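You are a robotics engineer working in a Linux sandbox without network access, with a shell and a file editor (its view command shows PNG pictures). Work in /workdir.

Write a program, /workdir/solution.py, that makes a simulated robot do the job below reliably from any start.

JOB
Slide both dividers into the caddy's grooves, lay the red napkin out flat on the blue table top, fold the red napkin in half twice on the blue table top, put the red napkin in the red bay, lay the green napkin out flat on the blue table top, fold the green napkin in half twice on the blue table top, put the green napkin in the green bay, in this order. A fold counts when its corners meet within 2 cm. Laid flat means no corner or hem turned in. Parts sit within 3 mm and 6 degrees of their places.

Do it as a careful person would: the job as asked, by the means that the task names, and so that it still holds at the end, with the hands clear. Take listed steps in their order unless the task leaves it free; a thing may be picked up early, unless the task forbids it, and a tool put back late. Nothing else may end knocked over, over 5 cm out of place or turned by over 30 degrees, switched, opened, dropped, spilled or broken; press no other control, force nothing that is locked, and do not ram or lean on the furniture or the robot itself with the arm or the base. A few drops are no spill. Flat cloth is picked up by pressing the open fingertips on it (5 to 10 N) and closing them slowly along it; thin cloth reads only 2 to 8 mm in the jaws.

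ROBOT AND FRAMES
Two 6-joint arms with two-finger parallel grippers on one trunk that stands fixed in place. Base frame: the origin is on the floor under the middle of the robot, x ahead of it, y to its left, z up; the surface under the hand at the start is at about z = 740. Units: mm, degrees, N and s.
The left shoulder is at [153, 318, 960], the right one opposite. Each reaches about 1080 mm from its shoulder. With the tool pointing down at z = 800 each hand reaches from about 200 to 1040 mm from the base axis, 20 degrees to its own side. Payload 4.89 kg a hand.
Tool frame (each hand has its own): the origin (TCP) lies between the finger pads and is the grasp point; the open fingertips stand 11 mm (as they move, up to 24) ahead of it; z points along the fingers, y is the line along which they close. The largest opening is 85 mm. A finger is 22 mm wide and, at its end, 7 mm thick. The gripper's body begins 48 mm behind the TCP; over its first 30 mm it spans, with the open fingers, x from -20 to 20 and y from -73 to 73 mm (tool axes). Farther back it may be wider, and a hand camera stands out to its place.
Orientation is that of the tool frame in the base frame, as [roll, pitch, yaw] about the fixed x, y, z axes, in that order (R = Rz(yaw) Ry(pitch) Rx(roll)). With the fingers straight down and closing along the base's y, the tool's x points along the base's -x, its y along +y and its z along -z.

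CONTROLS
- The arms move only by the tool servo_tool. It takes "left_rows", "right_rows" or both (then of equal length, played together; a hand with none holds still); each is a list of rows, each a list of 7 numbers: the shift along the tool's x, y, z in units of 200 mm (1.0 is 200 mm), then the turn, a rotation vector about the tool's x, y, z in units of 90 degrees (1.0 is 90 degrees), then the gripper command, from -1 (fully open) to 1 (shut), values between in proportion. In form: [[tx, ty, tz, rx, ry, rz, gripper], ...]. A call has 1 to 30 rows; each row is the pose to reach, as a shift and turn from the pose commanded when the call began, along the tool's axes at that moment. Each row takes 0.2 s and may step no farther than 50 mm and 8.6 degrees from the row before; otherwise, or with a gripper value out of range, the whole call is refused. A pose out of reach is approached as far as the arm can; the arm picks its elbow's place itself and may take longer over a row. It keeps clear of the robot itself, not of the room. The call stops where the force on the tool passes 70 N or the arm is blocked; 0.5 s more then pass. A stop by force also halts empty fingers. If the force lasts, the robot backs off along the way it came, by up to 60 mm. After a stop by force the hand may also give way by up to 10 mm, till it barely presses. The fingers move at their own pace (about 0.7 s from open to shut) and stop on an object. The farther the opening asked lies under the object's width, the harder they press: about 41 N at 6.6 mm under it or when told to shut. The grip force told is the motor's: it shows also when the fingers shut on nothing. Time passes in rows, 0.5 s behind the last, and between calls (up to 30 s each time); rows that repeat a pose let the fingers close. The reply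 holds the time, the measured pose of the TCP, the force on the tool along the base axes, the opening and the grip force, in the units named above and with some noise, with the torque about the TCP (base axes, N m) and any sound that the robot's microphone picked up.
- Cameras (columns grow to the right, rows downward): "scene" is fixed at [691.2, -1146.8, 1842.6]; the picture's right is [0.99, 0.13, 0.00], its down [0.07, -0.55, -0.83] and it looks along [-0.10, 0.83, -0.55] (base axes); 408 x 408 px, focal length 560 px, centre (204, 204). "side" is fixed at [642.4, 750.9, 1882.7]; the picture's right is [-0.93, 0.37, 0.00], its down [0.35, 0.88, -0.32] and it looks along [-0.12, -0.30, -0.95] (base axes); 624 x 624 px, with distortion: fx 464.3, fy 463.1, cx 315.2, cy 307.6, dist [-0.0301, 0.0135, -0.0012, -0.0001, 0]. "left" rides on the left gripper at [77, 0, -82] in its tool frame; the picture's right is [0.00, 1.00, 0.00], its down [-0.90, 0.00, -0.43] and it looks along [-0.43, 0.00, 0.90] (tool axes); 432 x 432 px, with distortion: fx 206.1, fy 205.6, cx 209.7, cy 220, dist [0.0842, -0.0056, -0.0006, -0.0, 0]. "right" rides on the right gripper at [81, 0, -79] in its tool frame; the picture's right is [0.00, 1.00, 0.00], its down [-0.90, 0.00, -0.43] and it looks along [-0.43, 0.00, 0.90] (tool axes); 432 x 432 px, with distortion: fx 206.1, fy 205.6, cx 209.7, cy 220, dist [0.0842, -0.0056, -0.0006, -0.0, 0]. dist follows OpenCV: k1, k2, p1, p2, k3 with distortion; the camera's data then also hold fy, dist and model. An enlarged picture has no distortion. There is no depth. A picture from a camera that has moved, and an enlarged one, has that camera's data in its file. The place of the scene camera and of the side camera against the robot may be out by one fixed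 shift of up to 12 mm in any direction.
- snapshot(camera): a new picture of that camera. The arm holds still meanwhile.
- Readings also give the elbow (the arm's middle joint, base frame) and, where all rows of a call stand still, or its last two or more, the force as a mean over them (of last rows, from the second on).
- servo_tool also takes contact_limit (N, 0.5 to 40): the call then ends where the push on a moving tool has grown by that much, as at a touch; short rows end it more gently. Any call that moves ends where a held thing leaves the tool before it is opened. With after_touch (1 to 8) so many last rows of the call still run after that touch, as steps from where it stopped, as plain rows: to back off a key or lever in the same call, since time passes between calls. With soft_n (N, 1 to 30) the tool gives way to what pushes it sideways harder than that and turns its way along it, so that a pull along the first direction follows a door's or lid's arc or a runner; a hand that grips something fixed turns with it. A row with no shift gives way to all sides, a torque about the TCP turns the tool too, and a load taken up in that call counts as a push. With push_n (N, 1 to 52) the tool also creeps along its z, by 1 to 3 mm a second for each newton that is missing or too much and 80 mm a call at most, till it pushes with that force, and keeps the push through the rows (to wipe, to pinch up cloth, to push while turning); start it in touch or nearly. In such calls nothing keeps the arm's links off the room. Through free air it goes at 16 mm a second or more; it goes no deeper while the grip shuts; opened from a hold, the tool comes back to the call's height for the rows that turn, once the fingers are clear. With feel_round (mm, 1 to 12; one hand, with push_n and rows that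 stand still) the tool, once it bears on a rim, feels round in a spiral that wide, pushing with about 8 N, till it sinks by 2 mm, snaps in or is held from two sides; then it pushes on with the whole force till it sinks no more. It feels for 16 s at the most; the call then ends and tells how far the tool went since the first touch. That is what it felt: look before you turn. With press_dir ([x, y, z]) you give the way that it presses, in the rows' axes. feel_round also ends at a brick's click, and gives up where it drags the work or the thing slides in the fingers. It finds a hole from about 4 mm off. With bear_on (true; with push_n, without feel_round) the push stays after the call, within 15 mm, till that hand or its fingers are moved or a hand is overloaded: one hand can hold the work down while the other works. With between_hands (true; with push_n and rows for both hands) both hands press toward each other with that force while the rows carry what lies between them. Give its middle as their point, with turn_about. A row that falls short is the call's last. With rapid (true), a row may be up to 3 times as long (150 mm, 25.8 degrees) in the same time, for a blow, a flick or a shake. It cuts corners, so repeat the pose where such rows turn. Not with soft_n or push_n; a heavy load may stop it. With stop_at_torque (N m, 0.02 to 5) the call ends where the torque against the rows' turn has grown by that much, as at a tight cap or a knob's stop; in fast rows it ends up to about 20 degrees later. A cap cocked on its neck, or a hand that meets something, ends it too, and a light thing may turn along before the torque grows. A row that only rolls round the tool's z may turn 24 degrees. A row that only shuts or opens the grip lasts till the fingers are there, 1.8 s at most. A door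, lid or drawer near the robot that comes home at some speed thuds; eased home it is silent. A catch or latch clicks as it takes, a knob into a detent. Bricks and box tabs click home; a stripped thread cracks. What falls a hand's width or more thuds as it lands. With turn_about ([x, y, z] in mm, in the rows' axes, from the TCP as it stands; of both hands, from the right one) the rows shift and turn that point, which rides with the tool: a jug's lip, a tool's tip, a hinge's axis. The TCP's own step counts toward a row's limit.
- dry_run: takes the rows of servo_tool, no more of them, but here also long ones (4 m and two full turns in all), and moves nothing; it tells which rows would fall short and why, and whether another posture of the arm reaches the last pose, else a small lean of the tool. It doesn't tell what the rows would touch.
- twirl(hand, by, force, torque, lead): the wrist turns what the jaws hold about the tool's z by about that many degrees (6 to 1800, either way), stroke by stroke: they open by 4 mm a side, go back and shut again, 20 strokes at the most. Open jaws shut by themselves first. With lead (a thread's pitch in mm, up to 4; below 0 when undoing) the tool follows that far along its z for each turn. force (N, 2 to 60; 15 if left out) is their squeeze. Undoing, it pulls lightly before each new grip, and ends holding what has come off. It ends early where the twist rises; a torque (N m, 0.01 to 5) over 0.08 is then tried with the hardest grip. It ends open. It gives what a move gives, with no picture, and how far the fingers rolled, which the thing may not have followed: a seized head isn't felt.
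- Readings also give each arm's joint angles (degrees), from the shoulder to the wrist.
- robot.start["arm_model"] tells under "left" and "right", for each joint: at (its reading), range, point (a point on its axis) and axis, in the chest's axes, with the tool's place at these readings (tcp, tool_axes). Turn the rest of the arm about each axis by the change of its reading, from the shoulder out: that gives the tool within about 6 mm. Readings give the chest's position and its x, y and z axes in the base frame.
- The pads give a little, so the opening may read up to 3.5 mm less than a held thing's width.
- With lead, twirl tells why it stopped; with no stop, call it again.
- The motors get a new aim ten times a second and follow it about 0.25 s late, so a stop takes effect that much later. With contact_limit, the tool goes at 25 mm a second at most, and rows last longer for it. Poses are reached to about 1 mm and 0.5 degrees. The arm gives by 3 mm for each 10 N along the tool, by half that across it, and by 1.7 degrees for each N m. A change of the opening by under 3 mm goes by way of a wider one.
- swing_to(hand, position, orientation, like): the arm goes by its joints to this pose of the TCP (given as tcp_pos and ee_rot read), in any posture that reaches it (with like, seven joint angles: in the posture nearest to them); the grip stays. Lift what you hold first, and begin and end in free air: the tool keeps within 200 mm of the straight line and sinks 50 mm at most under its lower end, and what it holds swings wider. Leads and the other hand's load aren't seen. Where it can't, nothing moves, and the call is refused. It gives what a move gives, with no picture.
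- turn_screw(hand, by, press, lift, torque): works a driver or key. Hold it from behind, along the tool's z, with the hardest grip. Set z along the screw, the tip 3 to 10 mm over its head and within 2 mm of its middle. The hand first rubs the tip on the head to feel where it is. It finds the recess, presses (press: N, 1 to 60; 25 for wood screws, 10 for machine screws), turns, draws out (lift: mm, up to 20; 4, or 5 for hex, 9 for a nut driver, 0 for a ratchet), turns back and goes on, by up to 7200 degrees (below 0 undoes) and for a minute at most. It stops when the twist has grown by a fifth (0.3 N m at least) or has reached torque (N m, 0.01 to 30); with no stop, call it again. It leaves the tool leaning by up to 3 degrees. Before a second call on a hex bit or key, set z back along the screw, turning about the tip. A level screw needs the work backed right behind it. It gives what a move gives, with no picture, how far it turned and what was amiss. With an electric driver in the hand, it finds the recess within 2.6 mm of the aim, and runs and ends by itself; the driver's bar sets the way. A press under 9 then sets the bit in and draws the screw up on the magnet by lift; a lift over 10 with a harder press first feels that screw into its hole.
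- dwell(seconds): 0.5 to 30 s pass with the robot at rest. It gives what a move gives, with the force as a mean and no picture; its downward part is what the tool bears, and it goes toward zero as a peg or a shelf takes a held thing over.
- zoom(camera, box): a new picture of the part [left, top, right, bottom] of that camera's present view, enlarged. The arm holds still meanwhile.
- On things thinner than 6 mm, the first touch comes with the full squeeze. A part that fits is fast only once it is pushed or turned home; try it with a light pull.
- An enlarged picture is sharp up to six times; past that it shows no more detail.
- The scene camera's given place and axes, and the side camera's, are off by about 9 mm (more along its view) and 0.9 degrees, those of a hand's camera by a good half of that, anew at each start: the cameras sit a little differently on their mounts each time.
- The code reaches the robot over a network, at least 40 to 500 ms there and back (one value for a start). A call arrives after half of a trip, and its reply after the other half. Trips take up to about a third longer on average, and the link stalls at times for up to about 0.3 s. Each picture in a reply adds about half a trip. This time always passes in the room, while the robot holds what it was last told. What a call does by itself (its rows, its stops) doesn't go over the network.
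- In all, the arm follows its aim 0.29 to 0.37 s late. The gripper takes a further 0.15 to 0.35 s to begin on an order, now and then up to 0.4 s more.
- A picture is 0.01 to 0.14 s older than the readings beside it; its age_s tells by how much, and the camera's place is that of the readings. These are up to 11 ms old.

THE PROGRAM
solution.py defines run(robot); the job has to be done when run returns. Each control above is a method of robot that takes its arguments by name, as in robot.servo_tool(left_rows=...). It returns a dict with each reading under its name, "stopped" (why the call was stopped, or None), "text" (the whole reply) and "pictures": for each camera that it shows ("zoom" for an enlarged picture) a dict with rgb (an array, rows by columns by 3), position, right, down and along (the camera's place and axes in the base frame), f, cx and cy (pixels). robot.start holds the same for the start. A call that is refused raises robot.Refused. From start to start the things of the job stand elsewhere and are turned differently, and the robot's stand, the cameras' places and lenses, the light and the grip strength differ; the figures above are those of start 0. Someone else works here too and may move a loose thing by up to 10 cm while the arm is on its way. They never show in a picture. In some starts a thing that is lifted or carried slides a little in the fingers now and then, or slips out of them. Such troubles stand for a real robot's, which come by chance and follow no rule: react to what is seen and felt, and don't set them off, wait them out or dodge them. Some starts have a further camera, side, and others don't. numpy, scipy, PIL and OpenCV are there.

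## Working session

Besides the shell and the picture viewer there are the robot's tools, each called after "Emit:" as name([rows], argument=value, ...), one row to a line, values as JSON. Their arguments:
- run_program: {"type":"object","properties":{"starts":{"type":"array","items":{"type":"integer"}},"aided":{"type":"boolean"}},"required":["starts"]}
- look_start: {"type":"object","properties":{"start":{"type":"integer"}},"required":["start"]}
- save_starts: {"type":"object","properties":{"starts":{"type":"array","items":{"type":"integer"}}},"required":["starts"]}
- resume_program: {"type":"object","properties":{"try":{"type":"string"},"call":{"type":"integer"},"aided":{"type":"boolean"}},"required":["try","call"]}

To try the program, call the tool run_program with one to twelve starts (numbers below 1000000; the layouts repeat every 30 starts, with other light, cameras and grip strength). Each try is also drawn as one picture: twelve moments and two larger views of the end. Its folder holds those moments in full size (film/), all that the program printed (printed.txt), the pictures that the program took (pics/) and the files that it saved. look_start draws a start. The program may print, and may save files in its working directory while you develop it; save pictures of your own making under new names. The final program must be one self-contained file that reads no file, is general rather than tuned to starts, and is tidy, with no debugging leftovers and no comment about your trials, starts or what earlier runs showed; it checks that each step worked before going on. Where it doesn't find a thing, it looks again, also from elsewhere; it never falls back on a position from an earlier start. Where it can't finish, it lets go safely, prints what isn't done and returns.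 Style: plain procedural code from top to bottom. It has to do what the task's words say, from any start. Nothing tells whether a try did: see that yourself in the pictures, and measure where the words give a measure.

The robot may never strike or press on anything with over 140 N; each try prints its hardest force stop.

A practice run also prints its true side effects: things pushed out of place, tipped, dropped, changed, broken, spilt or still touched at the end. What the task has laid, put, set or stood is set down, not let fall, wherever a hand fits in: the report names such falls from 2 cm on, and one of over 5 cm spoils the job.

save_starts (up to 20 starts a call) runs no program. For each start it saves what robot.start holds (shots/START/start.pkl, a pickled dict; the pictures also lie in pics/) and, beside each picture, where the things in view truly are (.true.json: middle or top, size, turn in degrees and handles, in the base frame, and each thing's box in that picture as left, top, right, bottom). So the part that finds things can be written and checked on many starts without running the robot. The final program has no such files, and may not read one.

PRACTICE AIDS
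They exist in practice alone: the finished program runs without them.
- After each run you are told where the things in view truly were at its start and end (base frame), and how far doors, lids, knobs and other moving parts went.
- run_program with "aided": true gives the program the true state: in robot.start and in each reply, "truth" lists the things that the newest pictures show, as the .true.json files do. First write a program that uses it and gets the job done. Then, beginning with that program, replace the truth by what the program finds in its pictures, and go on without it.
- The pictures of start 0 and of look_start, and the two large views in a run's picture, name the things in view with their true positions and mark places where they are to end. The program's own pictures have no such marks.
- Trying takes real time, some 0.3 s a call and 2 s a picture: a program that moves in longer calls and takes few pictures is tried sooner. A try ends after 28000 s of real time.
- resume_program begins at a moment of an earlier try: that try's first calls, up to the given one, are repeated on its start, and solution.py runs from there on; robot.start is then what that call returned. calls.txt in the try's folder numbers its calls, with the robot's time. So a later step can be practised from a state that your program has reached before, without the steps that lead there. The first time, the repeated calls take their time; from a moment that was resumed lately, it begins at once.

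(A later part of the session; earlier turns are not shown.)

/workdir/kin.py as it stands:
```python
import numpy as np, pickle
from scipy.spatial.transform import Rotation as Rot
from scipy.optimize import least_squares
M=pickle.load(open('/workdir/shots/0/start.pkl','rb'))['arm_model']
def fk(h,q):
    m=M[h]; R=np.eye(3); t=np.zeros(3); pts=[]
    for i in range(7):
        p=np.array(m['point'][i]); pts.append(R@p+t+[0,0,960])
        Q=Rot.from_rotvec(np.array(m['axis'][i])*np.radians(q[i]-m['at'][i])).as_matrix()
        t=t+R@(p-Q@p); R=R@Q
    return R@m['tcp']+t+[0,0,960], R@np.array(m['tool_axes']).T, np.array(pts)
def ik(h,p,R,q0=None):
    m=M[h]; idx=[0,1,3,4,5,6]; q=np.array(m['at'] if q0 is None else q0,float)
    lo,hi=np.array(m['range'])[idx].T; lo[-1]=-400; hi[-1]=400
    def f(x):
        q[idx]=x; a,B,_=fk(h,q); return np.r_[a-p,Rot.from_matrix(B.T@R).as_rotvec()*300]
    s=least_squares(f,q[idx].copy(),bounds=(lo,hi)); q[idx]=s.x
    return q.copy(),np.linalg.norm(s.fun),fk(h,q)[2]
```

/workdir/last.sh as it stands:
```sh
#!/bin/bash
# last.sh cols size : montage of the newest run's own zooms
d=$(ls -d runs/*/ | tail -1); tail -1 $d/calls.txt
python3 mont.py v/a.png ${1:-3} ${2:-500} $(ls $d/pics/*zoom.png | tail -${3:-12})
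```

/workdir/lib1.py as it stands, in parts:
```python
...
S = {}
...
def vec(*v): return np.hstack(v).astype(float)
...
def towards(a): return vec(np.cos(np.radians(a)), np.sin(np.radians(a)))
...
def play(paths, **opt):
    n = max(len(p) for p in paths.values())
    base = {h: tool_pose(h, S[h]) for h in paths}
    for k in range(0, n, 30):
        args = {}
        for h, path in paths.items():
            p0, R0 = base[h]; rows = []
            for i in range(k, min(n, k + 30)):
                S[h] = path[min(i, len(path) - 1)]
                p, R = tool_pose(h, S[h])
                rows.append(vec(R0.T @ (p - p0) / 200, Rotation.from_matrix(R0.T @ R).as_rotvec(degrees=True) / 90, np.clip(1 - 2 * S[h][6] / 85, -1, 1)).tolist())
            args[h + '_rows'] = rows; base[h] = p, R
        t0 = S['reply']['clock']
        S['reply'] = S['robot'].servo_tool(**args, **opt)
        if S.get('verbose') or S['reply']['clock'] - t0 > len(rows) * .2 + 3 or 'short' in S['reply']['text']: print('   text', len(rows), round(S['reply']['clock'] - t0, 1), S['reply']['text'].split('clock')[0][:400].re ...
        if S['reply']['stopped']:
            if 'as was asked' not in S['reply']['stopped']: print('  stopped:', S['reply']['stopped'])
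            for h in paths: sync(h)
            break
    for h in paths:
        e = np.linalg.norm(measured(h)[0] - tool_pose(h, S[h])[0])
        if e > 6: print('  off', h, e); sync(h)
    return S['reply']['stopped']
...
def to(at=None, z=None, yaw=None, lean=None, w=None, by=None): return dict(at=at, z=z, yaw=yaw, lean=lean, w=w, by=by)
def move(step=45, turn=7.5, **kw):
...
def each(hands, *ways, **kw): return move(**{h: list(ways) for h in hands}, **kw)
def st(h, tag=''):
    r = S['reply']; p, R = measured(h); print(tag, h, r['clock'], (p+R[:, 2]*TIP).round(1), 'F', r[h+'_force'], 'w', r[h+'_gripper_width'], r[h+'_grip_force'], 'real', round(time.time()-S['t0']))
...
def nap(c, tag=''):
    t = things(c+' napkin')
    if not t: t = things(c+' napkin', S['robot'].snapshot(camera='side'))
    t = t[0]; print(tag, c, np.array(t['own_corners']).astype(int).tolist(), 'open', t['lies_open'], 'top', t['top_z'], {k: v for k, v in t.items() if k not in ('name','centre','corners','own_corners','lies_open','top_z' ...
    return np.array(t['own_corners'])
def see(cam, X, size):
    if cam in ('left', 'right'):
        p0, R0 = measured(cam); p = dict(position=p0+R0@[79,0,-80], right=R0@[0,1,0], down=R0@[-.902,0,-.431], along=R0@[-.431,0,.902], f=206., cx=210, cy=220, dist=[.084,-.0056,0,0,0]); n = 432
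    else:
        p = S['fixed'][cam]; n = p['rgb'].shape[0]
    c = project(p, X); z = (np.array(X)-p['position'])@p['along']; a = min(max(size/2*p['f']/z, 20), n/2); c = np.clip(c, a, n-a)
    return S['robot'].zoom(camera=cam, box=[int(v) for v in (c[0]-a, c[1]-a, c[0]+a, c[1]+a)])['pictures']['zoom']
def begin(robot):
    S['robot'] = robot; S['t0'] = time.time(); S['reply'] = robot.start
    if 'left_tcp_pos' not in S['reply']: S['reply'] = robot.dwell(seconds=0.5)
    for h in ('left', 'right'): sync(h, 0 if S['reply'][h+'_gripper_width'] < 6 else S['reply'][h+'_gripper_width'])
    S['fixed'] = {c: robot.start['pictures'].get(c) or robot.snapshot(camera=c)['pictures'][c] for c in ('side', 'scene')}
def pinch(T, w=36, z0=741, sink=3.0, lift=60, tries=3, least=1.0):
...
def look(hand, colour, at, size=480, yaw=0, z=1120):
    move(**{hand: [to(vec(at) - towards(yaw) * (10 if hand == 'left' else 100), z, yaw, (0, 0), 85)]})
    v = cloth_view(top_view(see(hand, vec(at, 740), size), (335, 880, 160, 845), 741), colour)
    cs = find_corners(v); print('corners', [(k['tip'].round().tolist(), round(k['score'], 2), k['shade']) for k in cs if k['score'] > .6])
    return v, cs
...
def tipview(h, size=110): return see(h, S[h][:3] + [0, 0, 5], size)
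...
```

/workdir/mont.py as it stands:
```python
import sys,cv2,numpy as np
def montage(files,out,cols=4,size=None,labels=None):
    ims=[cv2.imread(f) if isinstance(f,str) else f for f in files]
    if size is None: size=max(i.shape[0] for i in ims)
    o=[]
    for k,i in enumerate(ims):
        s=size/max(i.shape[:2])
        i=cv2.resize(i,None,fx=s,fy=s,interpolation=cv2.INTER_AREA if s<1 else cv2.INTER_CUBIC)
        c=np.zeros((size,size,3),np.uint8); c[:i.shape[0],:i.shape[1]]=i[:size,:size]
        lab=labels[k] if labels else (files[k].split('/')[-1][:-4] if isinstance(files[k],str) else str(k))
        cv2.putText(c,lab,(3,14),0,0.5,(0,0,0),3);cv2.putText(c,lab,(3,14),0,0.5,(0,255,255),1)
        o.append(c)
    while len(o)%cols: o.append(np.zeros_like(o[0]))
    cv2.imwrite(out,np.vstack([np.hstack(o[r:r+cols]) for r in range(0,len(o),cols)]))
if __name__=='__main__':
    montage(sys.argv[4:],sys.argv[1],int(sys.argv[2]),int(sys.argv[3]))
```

Emit:
resume_program(try="runs/021_start0", call=104, aided=true)

```text
start 0: the program ran to its end; ended at 220 s after 30 calls; force stops 1, the hardest at 70 N; side effects: none; picture: runs/022_start0/film.png
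truly, at the start (base frame, mm): divider middle [576.0, 360.0, 766.0], turned -58.0 degrees; divider middle [692.0, 323.0, 766.0], turned -92.0 degrees; red napkin middle [475.0, 701.0, 759.0], its own corners [[462.0, 781.0, 741.0], [390.0, 681.0, 764.0], [434.0, 593.0, 741.0], [567.0, 773.0, 741.0]], 31% lying open; blue table top top [608.0, 380.0, 740.0], turned -90.0 degrees; red bay top [463.0, 45.0, 746.0], turned -90.0 degrees; green napkin middle [695.0, 690.0, 757.0], its own corners [[692.0, 796.0, 759.0], [682.0, 703.0, 741.0], [690.0, 562.0, 741.0], [730.0, 737.0, 741.0]], 25% lying open; green bay top [715.0, 45.0, 746.0], turned -90.0 degrees; table caddy middle [589.0, 45.0, 762.0], turned -90.0 degrees
truly, at the end (base frame, mm): divider middle [567.0, 45.0, 772.0], turned -90.0 degrees; divider middle [612.0, 46.0, 772.0], turned -90.0 degrees; red napkin middle [467.0, 283.0, 750.0], its own corners [[553.0, 335.0, 741.0], [553.0, 342.0, 741.0], [489.0, 367.0, 756.0], [475.0, 324.0, 741.0]], 27% lying open; blue table top top [608.0, 380.0, 740.0], turned -90.0 degrees; red bay top [463.0, 45.0, 746.0], turned -90.0 degrees; green napkin middle [695.0, 690.0, 757.0], its own corners [[692.0, 796.0, 759.0], [682.0, 703.0, 741.0], [690.0, 562.0, 741.0], [730.0, 737.0, 741.0]], 25% lying open; green bay top [715.0, 45.0, 746.0], turned -90.0 degrees; table caddy middle [589.0, 45.0, 762.0], turned -90.0 degrees; light switch rocker middle [884.0, -200.0, 1143.0], turned to 7.0 degrees (shut -7.0, open 7.0)
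truly, parts that move: light switch rocker turns from -7 (shut) to 7 (open) degrees: 7 at the start, 7 to 7 on the way, 7 at the end
0.0
right_joint angles: [48.5, 76.8, 0.0, 9.0, 85.6, 90.1, -131.6]
right_elbow: [329.6, -106.3, 1056.2]
left joints allow a turn about the tool's z of: [160.0, -180.0]
right joints allow a turn about the tool's z of: [300.0, -40.0]
chest position: [-0.0, 0.1, 960.1]
chest axes: [[1.0, 0.0, 0.0], [0.0, 1.0, 0.0], [0.0, 0.0, 1.0]]
150 741 every row is in reach
150 900 every row is in reach
140 741 every row is in reach
140 900 every row is in reach
130 741 every row is in reach
130 900 every row is in reach
120 741 every row is in reach
120 900 every row is in reach
110 741 every row is in reach
110 900 every row is in reach
lean 130 every row is in reach
lean 120 every row is in reach
lean 110 right hand would fall short: row 1 (row 1: joint 3 at its end (1 is at the shoulder); short by 52.0 mm and 5.0 degrees; no clear posture reaches the last pose from here; it does with the tool turned by [30.0, 0.0, -4.0] degrees about the base axes)
   text 3 2.3 
   text 3 1.4 
down left 197.7 [407.7 348.9 737.9] F [-3.1, -0.3, 11.0] w 50.9 0.9 real 22
down right 197.7 [545.4 352.5 738.7] F [0.2, 0.3, 6.8] w 50.1 0.9 real 22
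   text 8 5.3 
  stopped: stopped in row 7 (left hand): the force on the tool passed its limit at 70 N (the readings are from after the stop); the commanded pose is now the measured one
shut left 203.0 [408.7 348.4 741.9] F [1.2, 0.8, 1.2] w 7.1 0.1 real 62
shut right 203.0 [545.1 353.3 742.3] F [0.1, -0.7, 1.9] w 11.0 29.9 real 62
   text 2 1.6 
again left 204.6 [408.2 348.3 741.4] F [0.6, 0.1, 2.6] w 2.0 40.5 real 71
 red [[560, 218, 741], [551, 477, 741], [547, 486, 741], [558, 221, 741]] open 0.45 top 760.0 
   text 8 2.5 
 left 207.1 [406.5 349.1 901.1] F [0.4, -0.3, 0.0] w 2.0 40.2 real 91
 right 207.1 [545.1 351.6 901.6] F [-0.8, -0.1, 0.2] w 11.0 30.4 real 91
 red [[549, 341, 766], [557, 362, 781], [499, 376, 741], [490, 318, 741]] open 0.09 top 917.0 
   text 20 4.9 
 left 212.0 [408.6 219.2 750.1] F [0.2, 0.0, 0.2] w 2.5 40.4 real 124
 right 212.0 [545.6 223.7 750.8] F [0.0, -0.1, -0.2] w 11.0 30.3 real 124
 red [[554, 334, 743], [548, 350, 742], [491, 364, 758], [475, 324, 741]] open 0.25 top 771.0 
   text 14 3.9 
   text 7 2.1 
   text 8 2.3 
corners [([397.0, 353.0], np.float64(0.9), 2), ([408.0, 203.0], np.float64(0.9), 1), ([563.0, 195.0], np.float64(0.88), 1), ([554.0, 341.0], np.float64(0.87), 1), ([379.0, 319.0], np.float64(0.66), 1)]
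 red [[553, 335, 741], [553, 342, 741], [489, 367, 756], [475, 324, 741]] open 0.27 top 775.0
```

```bash
cd /workdir && ./last.sh 5 380 5; head -50 runs/022_start0/printed.txt
```

```text
134 220.3 s zoom
 red [[556, 195, 741], [550, 495, 741], [545, 503, 741], [553, 200, 741]] open 0.51 top 752.0 
clock: 194.0
left_tcp_pos: [400.1, 345.1, 843.7]
left_ee_rot: [-179.9, 0.0, -179.7]
left_force: [-0.4, -0.1, 1.0]
left_ft_torque: [0.01, -0.02, -0.01]
left_gripper_width: 50.4
left_grip_force: 0.0
left_joint angles: [-10.2, -4.5, 0.0, 144.0, 139.5, 89.9, -9.9]
left_elbow: [28.0, 404.7, 1384.7]
right_tcp_pos: [559.8, 345.2, 844.3]
right_ee_rot: [179.8, 0.0, 0.1]
right_force: [0.0, -0.1, 1.0]
right_ft_torque: [0.0, -0.02, 0.01]
right_gripper_width: 50.1
right_grip_force: 0.0
right_joint angles: [48.5, 76.8, 0.0, 9.0, 85.6, 90.1, -131.6]
right_elbow: [329.6, -106.3, 1056.2]
left joints allow a turn about the tool's z of: [160.0, -180.0]
right joints allow a turn about the tool's z of: [300.0, -40.0]
chest position: [-0.0, 0.1, 960.1]
chest axes: [[1.0, 0.0, 0.0], [0.0, 1.0, 0.0], [0.0, 0.0, 1.0]]
150 741 every row is in reach
150 900 every row is in reach
140 741 every row is in reach
140 900 every row is in reach
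130 741 every row is in reach
130 900 every row is in reach
120 741 every row is in reach
120 900 every row is in reach
110 741 every row is in reach
110 900 every row is in reach
lean 130 every row is in reach
lean 120 every row is in reach
lean 110 right hand would fall short: row 1 (row 1: joint 3 at its end (1 is at the shoulder); short by 52.0 mm and 5.0 degrees; no clear posture reaches the last pose from here; it does with the tool turned by [30.0, 0.0, -4.0] degrees about the base axes)
   text 3 2.3 
   text 3 1.4 
down left 197.7 [407.7 348.9 737.9] F [-3.1, -0.3, 11.0] w 50.9 0.9 real 22
down right 197.7 [545.4 352.5 738.7] F [0.2, 0.3, 6.8] w 50.1 0.9 real 22
   text 8 5.3 
  stopped: stopped in row 7 (left hand): the force on the tool passed its limit at 70 N (the readings are from after the stop); the commanded pose is now the measured one
shut left 203.0 [408.7 348.4 741.9] F [1.2, 0.8, 1.2] w 7.1 0.1 real 62
shut right 203.0 [545.1 353.3 742.3] F [0.1, -0.7, 1.9] w 11.0 29.9 real 62
   text 2 1.6 
again left 204.6 [408.2 348.3 741.4] F [0.6, 0.1, 2.6] w 2.0 40.5 real 71
 red [[560, 218, 741], [551, 477, 741], [547, 486, 741], [558, 221, 741]] open 0.45 top 760.0 
   text 8 2.5 
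 left 207.1 [406.5 349.1 901.1] F [0.4, -0.3, 0.0] w 2.0 40.2 real 91
 right 207.1 [545.1 351.6 901.6] F [-0.8, -0.1, 0.2] w 11.0 30.4 real 91
 red [[549, 341, 766], [557, 362, 781], [499, 376, 741], [490, 318, 741]] open 0.09 top 917.0 
```

View /workdir/v/a.png

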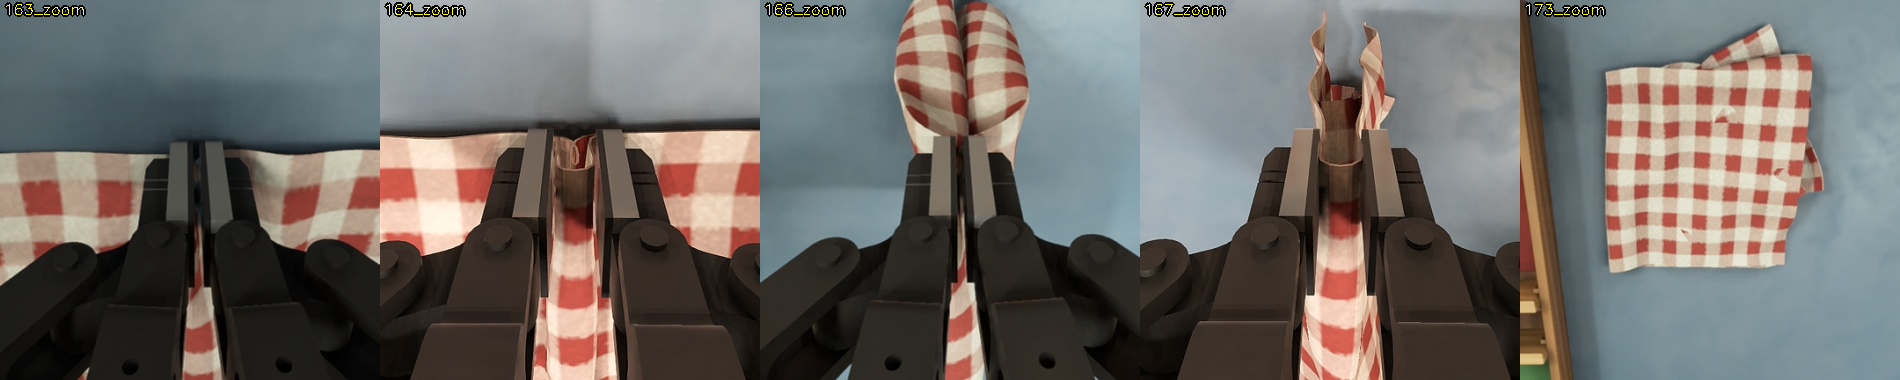

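```bash
cd /workdir && python3 - <<'E'
s=open('lib1.py').read()
s=s.replace("S['reply']['text'].split('clock')[0][:400].replace('\\n', ' ')","' | '.join(l for l in S['reply']['text'].split('\\n') if not l.startswith(('clock', 'left_', 'right_', 'chest', 'left joints', 'right joints')))[:500]")
open('lib1.py','w').write(s)
E
cat > e.py <<'E'
def run(robot):
    begin(robot); col = 'red'; H = ('left', 'right')
    c = nap(col)[:, :2]
    move(left=[to((400, 345), 820, 0, w=36)], right=[to((560, 345), 820, 180, w=36)])
    S['verbose'] = 1
    pinch({'left': ((414, 343), 0), 'right': ((541, 346), 180)}, w=36, least=1.2); nap(col)
    for h in H: tipview(h)
    each(H, to(by=(0, 0, 160)), step=20); st('left'); st('right'); nap(col)
    for h in H: tipview(h)
    each(H, to(by=(0, 30, 0)), to(by=(0, 0, -20)), to(by=(0, -40, -20)), to(by=(0, -105, -108)), to(by=(0, -15, -3)), step=15); st('left'); st('right'); nap(col)
    each(H, to(w=20), to(), to(by=(0, -6, 3)), to(by=(0, -20, 2)), to(by=(0, 0, 60)), step=8)
    move(right=[to((600, -50), 1000)])
    v, cs = look('left', col, (490, 280), 300); c = nap(col)[:, :2]
E
cat lib1.py per0.py e.py > solution.py
```

```text
(no output)
```

Emit:
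resume_program(try="runs/021_start0", call=104, aided=true)

```text
start 0: the program ran to its end; ended at 216 s after 16 calls; force stops 0; side effects: none; picture: runs/023_start0/film.png
truly, at the start (base frame, mm): divider middle [576.0, 360.0, 766.0], turned -58.0 degrees; divider middle [692.0, 323.0, 766.0], turned -92.0 degrees; red napkin middle [475.0, 701.0, 759.0], its own corners [[462.0, 781.0, 741.0], [390.0, 681.0, 764.0], [434.0, 593.0, 741.0], [567.0, 773.0, 741.0]], 31% lying open; blue table top top [608.0, 380.0, 740.0], turned -90.0 degrees; red bay top [463.0, 45.0, 746.0], turned -90.0 degrees; green napkin middle [695.0, 690.0, 757.0], its own corners [[692.0, 796.0, 759.0], [682.0, 703.0, 741.0], [690.0, 562.0, 741.0], [730.0, 737.0, 741.0]], 25% lying open; green bay top [715.0, 45.0, 746.0], turned -90.0 degrees; table caddy middle [589.0, 45.0, 762.0], turned -90.0 degrees
truly, at the end (base frame, mm): divider middle [567.0, 45.0, 772.0], turned -90.0 degrees; divider middle [612.0, 46.0, 772.0], turned -90.0 degrees; red napkin middle [455.0, 289.0, 750.0], its own corners [[558.0, 327.0, 741.0], [550.0, 347.0, 741.0], [477.0, 338.0, 741.0], [448.0, 291.0, 741.0]], 28% lying open; blue table top top [608.0, 380.0, 740.0], turned -90.0 degrees; red bay top [463.0, 45.0, 746.0], turned -90.0 degrees; green napkin middle [695.0, 690.0, 757.0], its own corners [[692.0, 796.0, 759.0], [682.0, 703.0, 741.0], [690.0, 562.0, 741.0], [730.0, 737.0, 741.0]], 25% lying open; green bay top [715.0, 45.0, 746.0], turned -90.0 degrees; table caddy middle [589.0, 45.0, 762.0], turned -90.0 degrees; light switch rocker middle [884.0, -200.0, 1143.0], turned to 7.0 degrees (shut -7.0, open 7.0)
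truly, parts that move: light switch rocker turns from -7 (shut) to 7 (open) degrees: 7 at the start, 7 to 7 on the way, 7 at the end
 red [[556, 195, 741], [550, 495, 741], [545, 503, 741], [553, 200, 741]] open 0.51 top 752.0 
   text 3 1.3 
   text 3 1.2 
down left 196.3 [414.8 342.9 740.3] F [-0.6, -0.6, 3.6] w 36.3 0.1 real 15
down right 196.3 [541.3 346.7 740.8] F [0.8, 0.3, 5.6] w 36.2 0.5 real 15
   text 6 4.3 
shut left 200.6 [414.8 342.5 741.8] F [4.0, 1.4, -7.4] w 1.8 40.8 real 43
shut right 200.6 [541.2 347.  742. ] F [-0.3, -0.6, 1.9] w 2.1 41.0 real 43
 red [[558, 213, 741], [548, 479, 741], [540, 492, 741], [552, 207, 741]] open 0.45 top 763.0 
   text 8 2.5 
 left 203.1 [413.4 343.8 898.3] F [0.3, -0.3, -0.3] w 1.8 40.8 real 63
 right 203.1 [540.4 345.9 898.2] F [0.6, -0.3, 0.1] w 2.1 40.4 real 63
 red [[554, 328, 764], [546, 363, 763], [484, 344, 741], [457, 274, 741]] open 0.15 top 913.0 
   text 20 4.9 
 left 208.0 [413.7 212.6 746.6] F [0.2, 0.1, 0.8] w 1.8 41.1 real 95
 right 208.0 [540.  216.5 747.3] F [-0.2, 0.0, -0.2] w 2.1 41.1 real 95
 red [[557, 326, 741], [545, 347, 741], [476, 338, 741], [448, 290, 740]] open 0.27 top 786.0 
   text 14 3.9 
   text 7 2.1 
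   text 8 2.3 
corners [([555.0, 194.0], np.float64(0.88), 0), ([550.0, 345.0], np.float64(0.88), 1)]
 red [[558, 327, 741], [550, 347, 741], [477, 338, 741], [448, 291, 741]] open 0.28 top 783.0
```

```bash
cd /workdir && ./last.sh 5 380 5
```

```text
120 216.4 s zoom
```

View /workdir/v/a.png

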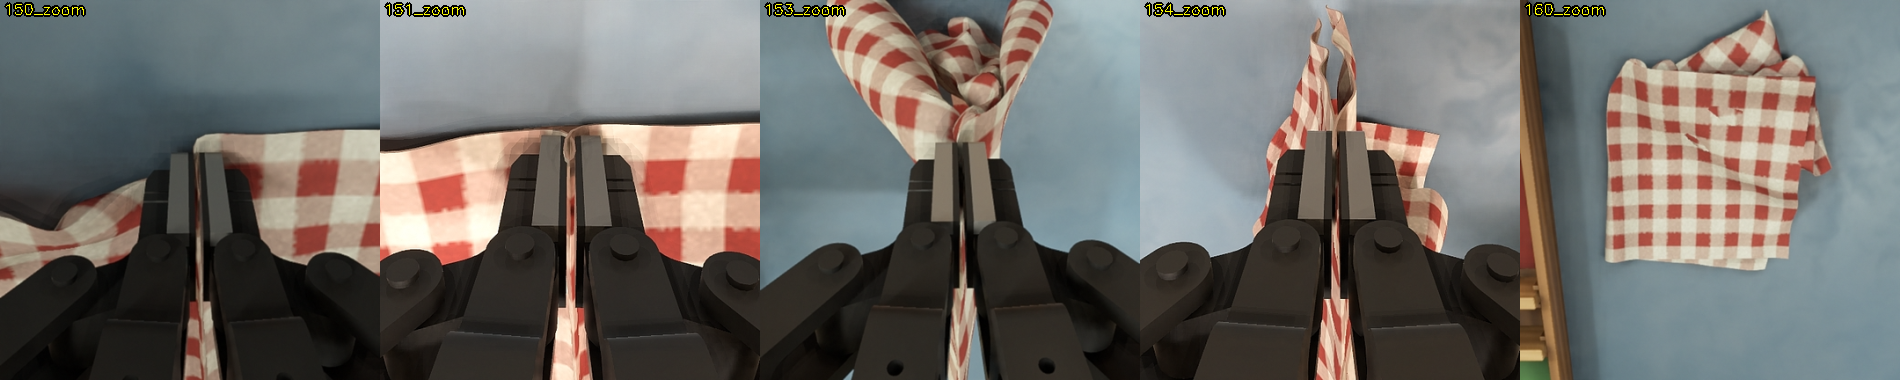

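```bash
cd /workdir && cat > e.py <<'E'
def run(robot):
    begin(robot); col = 'red'; H = ('left', 'right')
    move(left=[to((400, 345), 820, 0, w=76)], right=[to((560, 345), 820, 180, w=76)])
    pinch({'left': ((414, 343), 0), 'right': ((541, 348), 180)}, w=76, least=1.2, sink=4); nap(col)
    for h in H: tipview(h)
    each(H, to(by=(0, 0, 140)), step=20); st('left'); st('right'); nap(col)
    for h in H: tipview(h)
    each(H, to(by=(0, 30, 0)), to(by=(0, 10, -25)), to(by=(0, -35, -10)), to(by=(0, -100, -100)), to(by=(0, -5, -1)), step=15); st('left'); st('right'); nap(col)
    each(H, to(w=24), to(), to(by=(0, -6, 4)), to(by=(0, -35, 4)), to(by=(0, 0, 60)), step=8)
    move(right=[to((600, -50), 1000)])
    v, cs = look('left', col, (490, 280), 300); c = nap(col)[:, :2]
E
cat lib1.py per0.py e.py > solution.py
```

```text
(no output)
```

Emit:
resume_program(try="runs/021_start0", call=104, aided=true)

```text
start 0: the program ran to its end; ended at 221 s after 17 calls; force stops 1, the hardest at 70 N; side effects: none; picture: runs/024_start0/film.png
truly, at the start (base frame, mm): divider middle [576.0, 360.0, 766.0], turned -58.0 degrees; divider middle [692.0, 323.0, 766.0], turned -92.0 degrees; red napkin middle [475.0, 701.0, 759.0], its own corners [[462.0, 781.0, 741.0], [390.0, 681.0, 764.0], [434.0, 593.0, 741.0], [567.0, 773.0, 741.0]], 31% lying open; blue table top top [608.0, 380.0, 740.0], turned -90.0 degrees; red bay top [463.0, 45.0, 746.0], turned -90.0 degrees; green napkin middle [695.0, 690.0, 757.0], its own corners [[692.0, 796.0, 759.0], [682.0, 703.0, 741.0], [690.0, 562.0, 741.0], [730.0, 737.0, 741.0]], 25% lying open; green bay top [715.0, 45.0, 746.0], turned -90.0 degrees; table caddy middle [589.0, 45.0, 762.0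], turned -90.0 degrees
truly, at the end (base frame, mm): divider middle [567.0, 45.0, 772.0], turned -90.0 degrees; divider middle [612.0, 46.0, 772.0], turned -90.0 degrees; red napkin middle [479.0, 289.0, 744.0], its own corners [[554.0, 358.0, 741.0], [548.0, 355.0, 746.0], [537.0, 371.0, 746.0], [547.0, 368.0, 746.0]], 27% lying open; blue table top top [608.0, 380.0, 740.0], turned -90.0 degrees; red bay top [463.0, 45.0, 746.0], turned -90.0 degrees; green napkin middle [695.0, 690.0, 757.0], its own corners [[692.0, 796.0, 759.0], [682.0, 703.0, 741.0], [690.0, 562.0, 741.0], [730.0, 737.0, 741.0]], 25% lying open; green bay top [715.0, 45.0, 746.0], turned -90.0 degrees; table caddy middle [589.0, 45.0, 762.0], turned -90.0 degrees; light switch rocker middle [884.0, -200.0, 1143.0], turned to 7.0 degrees (shut -7.0, open 7.0)
truly, parts that move: light switch rocker turns from -7 (shut) to 7 (open) degrees: 7 at the start, 7 to 7 on the way, 7 at the end
down left 196.3 [414.6 342.9 731.2] F [-2.7, -0.6, 12.0] w 77.3 4.5 real 21
down right 196.3 [541.1 348.6 731.9] F [-0.5, 0.0, 7.7] w 76.4 2.5 real 21
   text 12 5.8 stops so far: 1, the hardest at 70 N | stopped in row 9 (left hand): the force on the tool passed its limit at 70 N (the readings are from after the stop); the commanded pose is now the measured one
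  stopped: stopped in row 9 (left hand): the force on the tool passed its limit at 70 N (the readings are from after the stop); the commanded pose is now the measured one
shut left 202.1 [414.9 342.8 741.9] F [-0.6, 0.5, 2.7] w 17.5 0.6 real 64
shut right 202.1 [542.  349.4 742.2] F [-0.4, 0.6, 1.6] w 17.5 0.4 real 64
again left 205.1 [415.7 343.  741.9] F [1.8, -0.7, 0.6] w 2.6 40.2 real 87
again right 205.1 [541.5 349.4 742.1] F [-0.1, -0.6, 3.0] w 11.0 40.8 real 87
 red [[559, 229, 741], [546, 467, 741], [540, 476, 741], [557, 230, 741]] open 0.41 top 769.0 
 left 207.4 [414.3 344.  881.4] F [1.0, 0.5, 0.4] w 2.6 40.9 real 107
 right 207.4 [541.  349.2 881.1] F [-1.8, 0.0, 0.2] w 11.0 40.9 real 107
 red [[556, 330, 762], [547, 363, 760], [534, 352, 748], [542, 356, 759]] open 0.07 top 908.0 
 left 211.9 [415.1 243.4 744.7] F [1.1, 0.7, 0.7] w 2.6 40.4 real 145
 right 211.9 [542.1 249.3 745.7] F [-1.6, -0.3, 0.7] w 11.0 40.8 real 145
 red [[555, 358, 741], [542, 374, 743], [538, 377, 742], [547, 370, 744]] open 0.23 top 773.0 
corners [([563.0, 212.0], np.float64(0.9), 1), ([400.0, 355.0], np.float64(0.66), 0)]
 red [[554, 358, 741], [548, 355, 746], [537, 371, 746], [547, 368, 746]] open 0.27 top 762.0
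```

```bash
cd /workdir && ./last.sh 5 380 5
```

```text
121 220.8 s zoom
```

View /workdir/v/a.png

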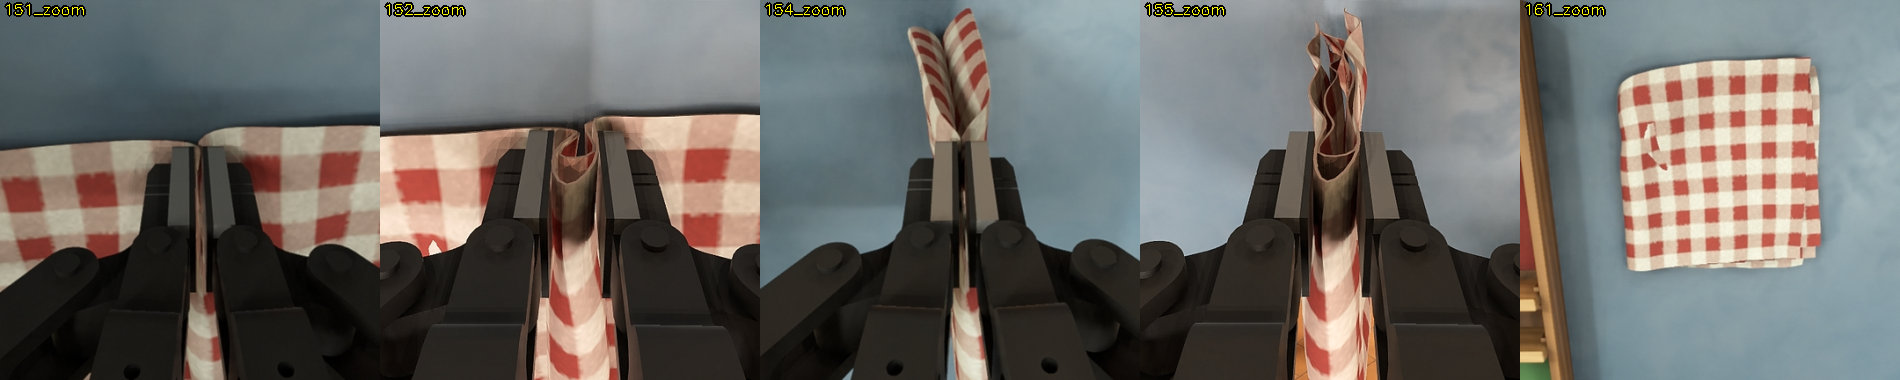

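```bash
cd /workdir && python3 - <<'E'
import cv2, numpy as np
o=[]
for f in ('024_start0/pics/152','024_start0/pics/155','022_start0/pics/164','022_start0/pics/167'):
    a=cv2.imread('runs/'+f+'_zoom.png')[10:290,146:286]; o.append(cv2.resize(a,None,fx=3.3,fy=3.3,interpolation=cv2.INTER_CUBIC))
cv2.imwrite('v/a.png',np.hstack(o))
E
```

```text
(no output)
```

View /workdir/v/a.png

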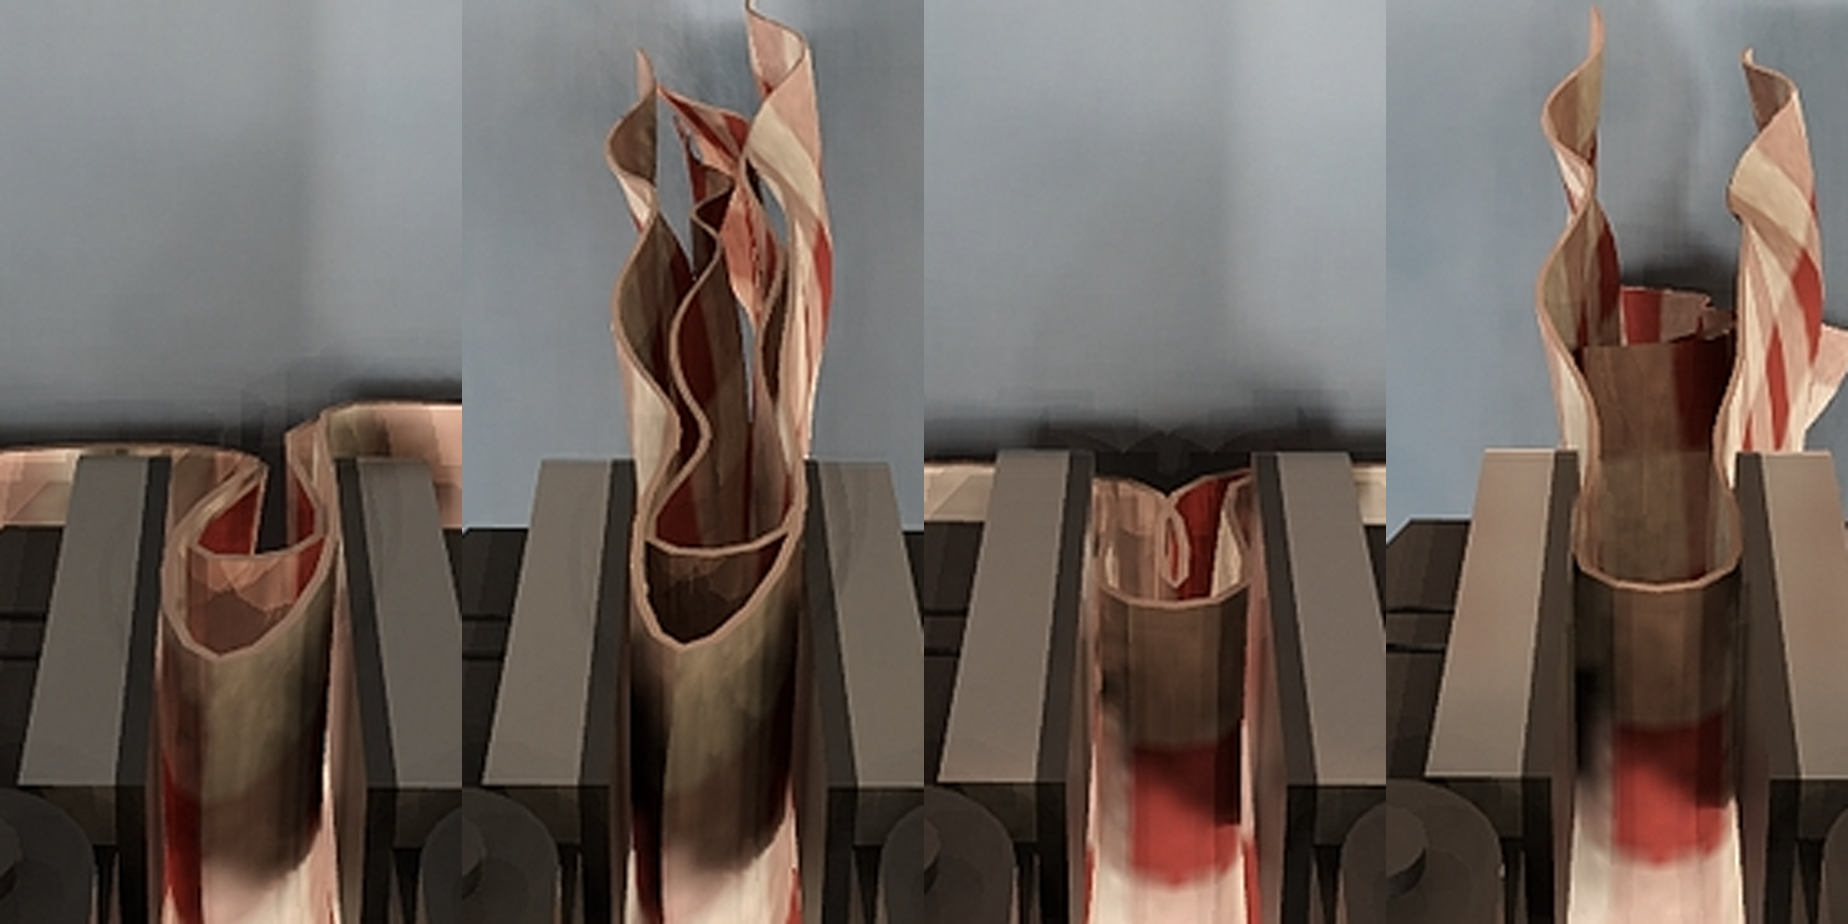

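```bash
cd /workdir
python3 mont.py v/a.png 2 800 shots/3/pics/000_scene.png $(ls shots/*/pics/000_side.png | sed -n 3p)
```

```text
(no output)
```

View /workdir/v/a.png

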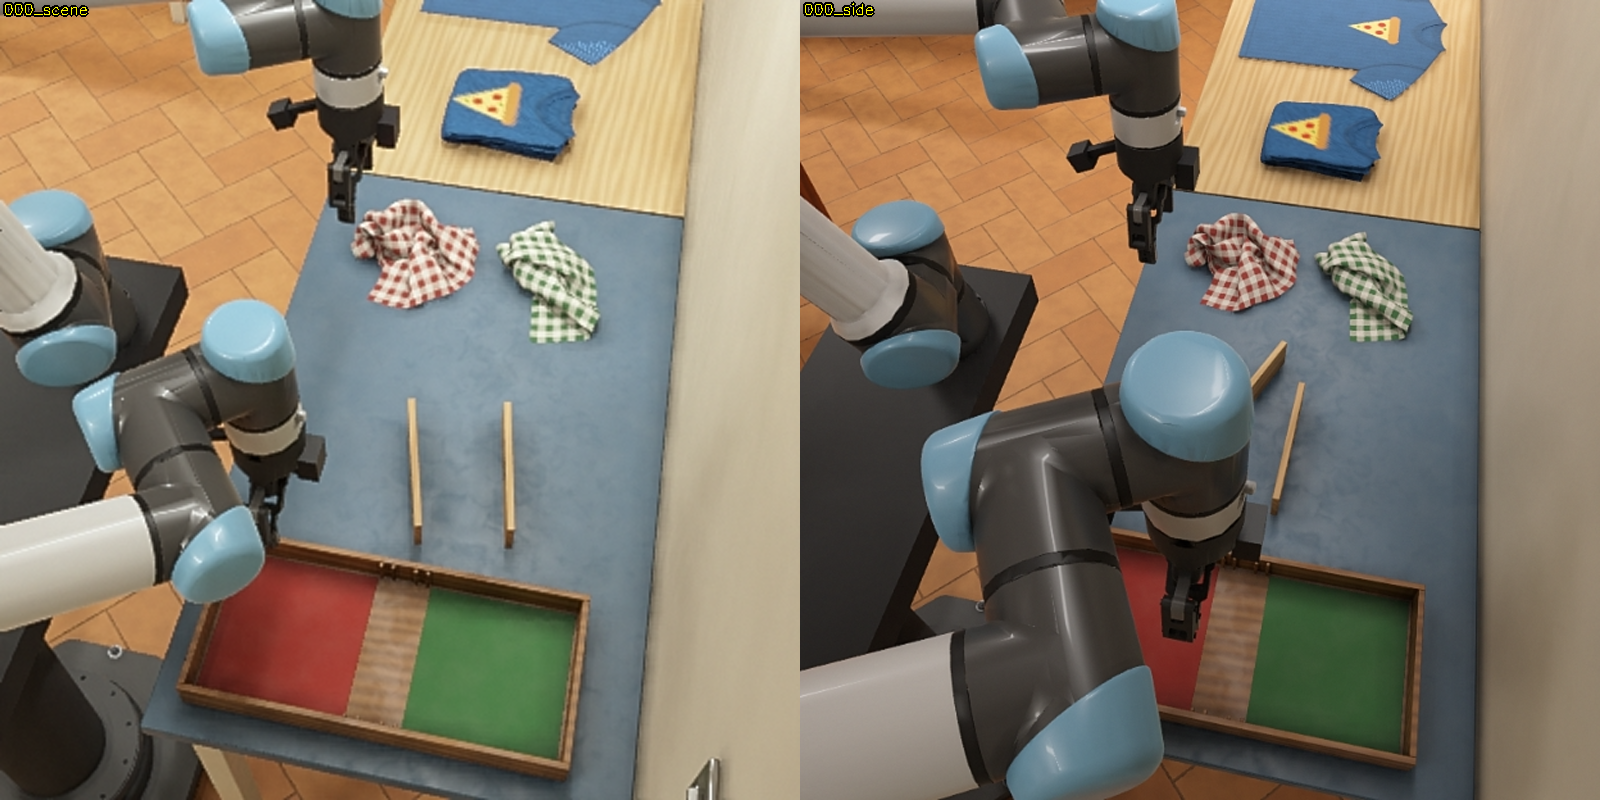

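```bash
cd /workdir && python3 - <<'E'
from kin import *
print(M['left']['range'])
def Rr(yaw): return Rot.from_euler('z',yaw,degrees=True).as_matrix()@np.diag([-1.,1,-1])
for p in [(400,345,844),(330,345,770),(305,345,770),(305,420,770),(305,485,770),(305,485,930),(305,345,930),(305,485,1090),(280,485,770),(305,280,770)]:
    q,e,pts=ik('left',np.array(p,float),Rr(-90),[-10.2,-4.5,0,144,139.5,89.9,-100]); print(p,q.round(0),round(e,1),pts[3:].round(0).tolist())
E
```

```text
[[-170.0, 170.0], [-95.0, 112.0], [0.0, 0.0], [2.0, 164.0], [-66.0, 273.0], [-170.0, 170.0], [-175.0, 175.0]]
(400, 345, 844) [ -10.   -5.    0.  144.  139.   90. -100.] 0.0 [[28.0, 407.0, 1384.0], [279.0, 452.0, 1086.0], [301.0, 327.0, 1086.0], [400.0, 345.0, 986.0]]
(330, 345, 770) [ -13.    3.    0.  159.  162.   90. -103.] 0.0 [[84.0, 418.0, 1384.0], [204.0, 446.0, 1012.0], [232.0, 322.0, 1012.0], [330.0, 345.0, 912.0]]
(305, 345, 770) [ -15.   -0.    0.  162.  162.   90. -105.] 0.0 [[59.0, 413.0, 1385.0], [176.0, 443.0, 1012.0], [208.0, 320.0, 1012.0], [305.0, 345.0, 912.0]]
(305, 420, 770) [ -33.   -2.    0.  164.  162.   90. -123.] 0.6 [[49.0, 405.0, 1385.0], [153.0, 472.0, 1012.0], [222.0, 365.0, 1012.0], [306.0, 420.0, 912.0]]
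(305, 485, 770) [ -47.   -1.    0.  163.  162.   90. -137.] 0.0 [[61.0, 411.0, 1385.0], [144.0, 499.0, 1012.0], [236.0, 412.0, 1012.0], [305.0, 485.0, 912.0]]
(305, 485, 930) [ -47.  -37.    0.  146.  109.   90. -137.] 0.0 [[-110.0, 229.0, 1300.0], [144.0, 499.0, 1172.0], [236.0, 412.0, 1172.0], [305.0, 485.0, 1072.0]]
(305, 345, 930) [ -15.  -36.    0.  146.  109.   90. -105.] 0.0 [[-182.0, 350.0, 1303.0], [176.0, 443.0, 1172.0], [208.0, 320.0, 1172.0], [305.0, 345.0, 1072.0]]
(305, 485, 1090) [ -47.  -40.    0.  123.   83.   90. -137.] 0.0 [[-123.0, 216.0, 1285.0], [144.0, 499.0, 1332.0], [236.0, 412.0, 1332.0], [305.0, 485.0, 1232.0]]
(280, 485, 770) [ -50.   -5.    0.  164.  157.   91. -140.] 11.5 [[40.0, 385.0, 1383.0], [132.0, 494.0, 1018.0], [229.0, 413.0, 1018.0], [291.0, 489.0, 916.0]]
(305, 280, 770) [  1.   3.   0. 158. 162.  90. -89.] 0.0 [[85.0, 412.0, 1384.0], [208.0, 409.0, 1012.0], [205.0, 282.0, 1012.0], [305.0, 280.0, 912.0]]
```

```bash
cd /workdir && sed -n 105,122p runs/024_start0/calls.txt | tr '\n' ';'; cat >> lib1.py <<'E'
def pair(mid, z, axis, gap, lean=(0, 0)):
    d = towards(axis) * gap / 2
    return to(vec(mid) + d, z, axis - 180, lean), to(vec(mid) - d, z, axis, lean)
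def both(*poses, **kw): return move(left=[p[0] for p in poses], right=[p[1] for p in poses], **kw)
E
cat > e.py <<'E'
def run(robot):
    begin(robot); col = 'red'; H = ('left', 'right')
    for h in H: S[h][6] = 0
    gap = 127
    both(*[pair(vec(478, 346) + (vec(400, 290) - vec(478, 346)) * k / 9, 890, 180 - 10 * k, gap) for k in range(1, 10)])
    both(pair((312, 290), 880, 90, gap, (-25, 0)), pair((312, 290), 760, 90, gap, (-25, 0)), step=20); st('left'); st('right'); nap(col)
    see('scene', (312, 290, 720), 400)
    both(pair((340, 290), 753, 90, gap, (-25, 0)), pair((520, 290), 750, 90, gap, (-25, 0)), step=15); st('left'); st('right'); nap(col)
    see('scene', (460, 290, 750), 300)
    each(H, to(w=20, by=(0, 0, 3)), to(), to(by=(40, 0, 10)), to(by=(10, 0, 60)), step=8)
    move(right=[to((600, -50), 1000, lean=(0, 0))])
    v, cs = look('left', col, (480, 290), 300); c = nap(col)[:, :2]
    see('scene', (460, 290, 750), 300)
E
cat lib1.py per0.py e.py > solution.py
```

```text
105 187.5 s snapshot;106 187.6 s snapshot;107 193.7 s servo_tool;108 195.0 s servo_tool;109 196.3 s servo_tool;110 202.1 s servo_tool;111 205.1 s servo_tool;112 205.1 s zoom;113 205.2 s zoom;114 207.4 s servo_tool;115 207.4 s zoom;116 207.6 s zoom;117 211.9 s servo_tool;118 216.2 s servo_tool;119 218.4 s servo_tool;120 220.7 s servo_tool;121 220.8 s zoom;
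```

Emit:
resume_program(try="runs/024_start0", call=116, aided=true)

```text
start 0: the program ran to its end; ended at 229 s after 12 calls; force stops 1, the hardest at 70 N; side effects: none; picture: runs/025_start0/film.png
truly, at the start (base frame, mm): divider middle [576.0, 360.0, 766.0], turned -58.0 degrees; divider middle [692.0, 323.0, 766.0], turned -92.0 degrees; red napkin middle [475.0, 701.0, 759.0], its own corners [[462.0, 781.0, 741.0], [390.0, 681.0, 764.0], [434.0, 593.0, 741.0], [567.0, 773.0, 741.0]], 31% lying open; blue table top top [608.0, 380.0, 740.0], turned -90.0 degrees; red bay top [463.0, 45.0, 746.0], turned -90.0 degrees; green napkin middle [695.0, 690.0, 757.0], its own corners [[692.0, 796.0, 759.0], [682.0, 703.0, 741.0], [690.0, 562.0, 741.0], [730.0, 737.0, 741.0]], 25% lying open; green bay top [715.0, 45.0, 746.0], turned -90.0 degrees; table caddy middle [589.0, 45.0, 762.0], turned -90.0 degrees
truly, at the end (base frame, mm): divider middle [567.0, 45.0, 772.0], turned -90.0 degrees; divider middle [612.0, 46.0, 772.0], turned -90.0 degrees; red napkin middle [470.0, 289.0, 744.0], its own corners [[401.0, 214.0, 741.0], [401.0, 221.0, 741.0], [386.0, 235.0, 741.0], [399.0, 217.0, 741.0]], 26% lying open; blue table top top [608.0, 380.0, 740.0], turned -90.0 degrees; red bay top [463.0, 45.0, 746.0], turned -90.0 degrees; green napkin middle [695.0, 690.0, 757.0], its own corners [[692.0, 796.0, 759.0], [682.0, 703.0, 741.0], [690.0, 562.0, 741.0], [730.0, 737.0, 741.0]], 25% lying open; green bay top [715.0, 45.0, 746.0], turned -90.0 degrees; table caddy middle [589.0, 45.0, 762.0], turned -90.0 degrees; light switch rocker middle [884.0, -200.0, 1143.0], turned to 7.0 degrees (shut -7.0, open 7.0)
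truly, parts that move: light switch rocker turns from -7 (shut) to 7 (open) degrees: 7 at the start, 7 to 7 on the way, 7 at the end
 left 215.0 [312.2 352.8 759.3] F [-0.5, -0.5, 0.3] w 2.4 41.0 real 57
 right 215.0 [311.9 227.8 759.3] F [0.1, 0.3, -0.5] w 3.2 9.6 real 57
 red [[297, 212, 644], [321, 218, 636], [313, 237, 621], [318, 226, 643]] open 0.07 top 784.0 
 left 218.8 [520.  352.4 750.2] F [-0.7, -0.7, 0.4] w 2.4 41.0 real 95
 right 218.8 [520.3 227.2 750.1] F [-0.5, 0.7, 2.6] w 3.9 11.5 real 95
 red [[401, 214, 741], [401, 221, 741], [385, 235, 741], [399, 217, 741]] open 0.24 top 774.0 
corners [([553.0, 212.0], np.float64(0.93), 0), ([404.0, 215.0], np.float64(0.9), 0), ([390.0, 236.0], np.float64(0.81), 2)]
 red [[401, 214, 741], [401, 221, 741], [386, 235, 741], [399, 217, 741]] open 0.26 top 765.0
```

```bash
cd /workdir && ./last.sh 4 460 4
```

```text
128 228.7 s zoom
```

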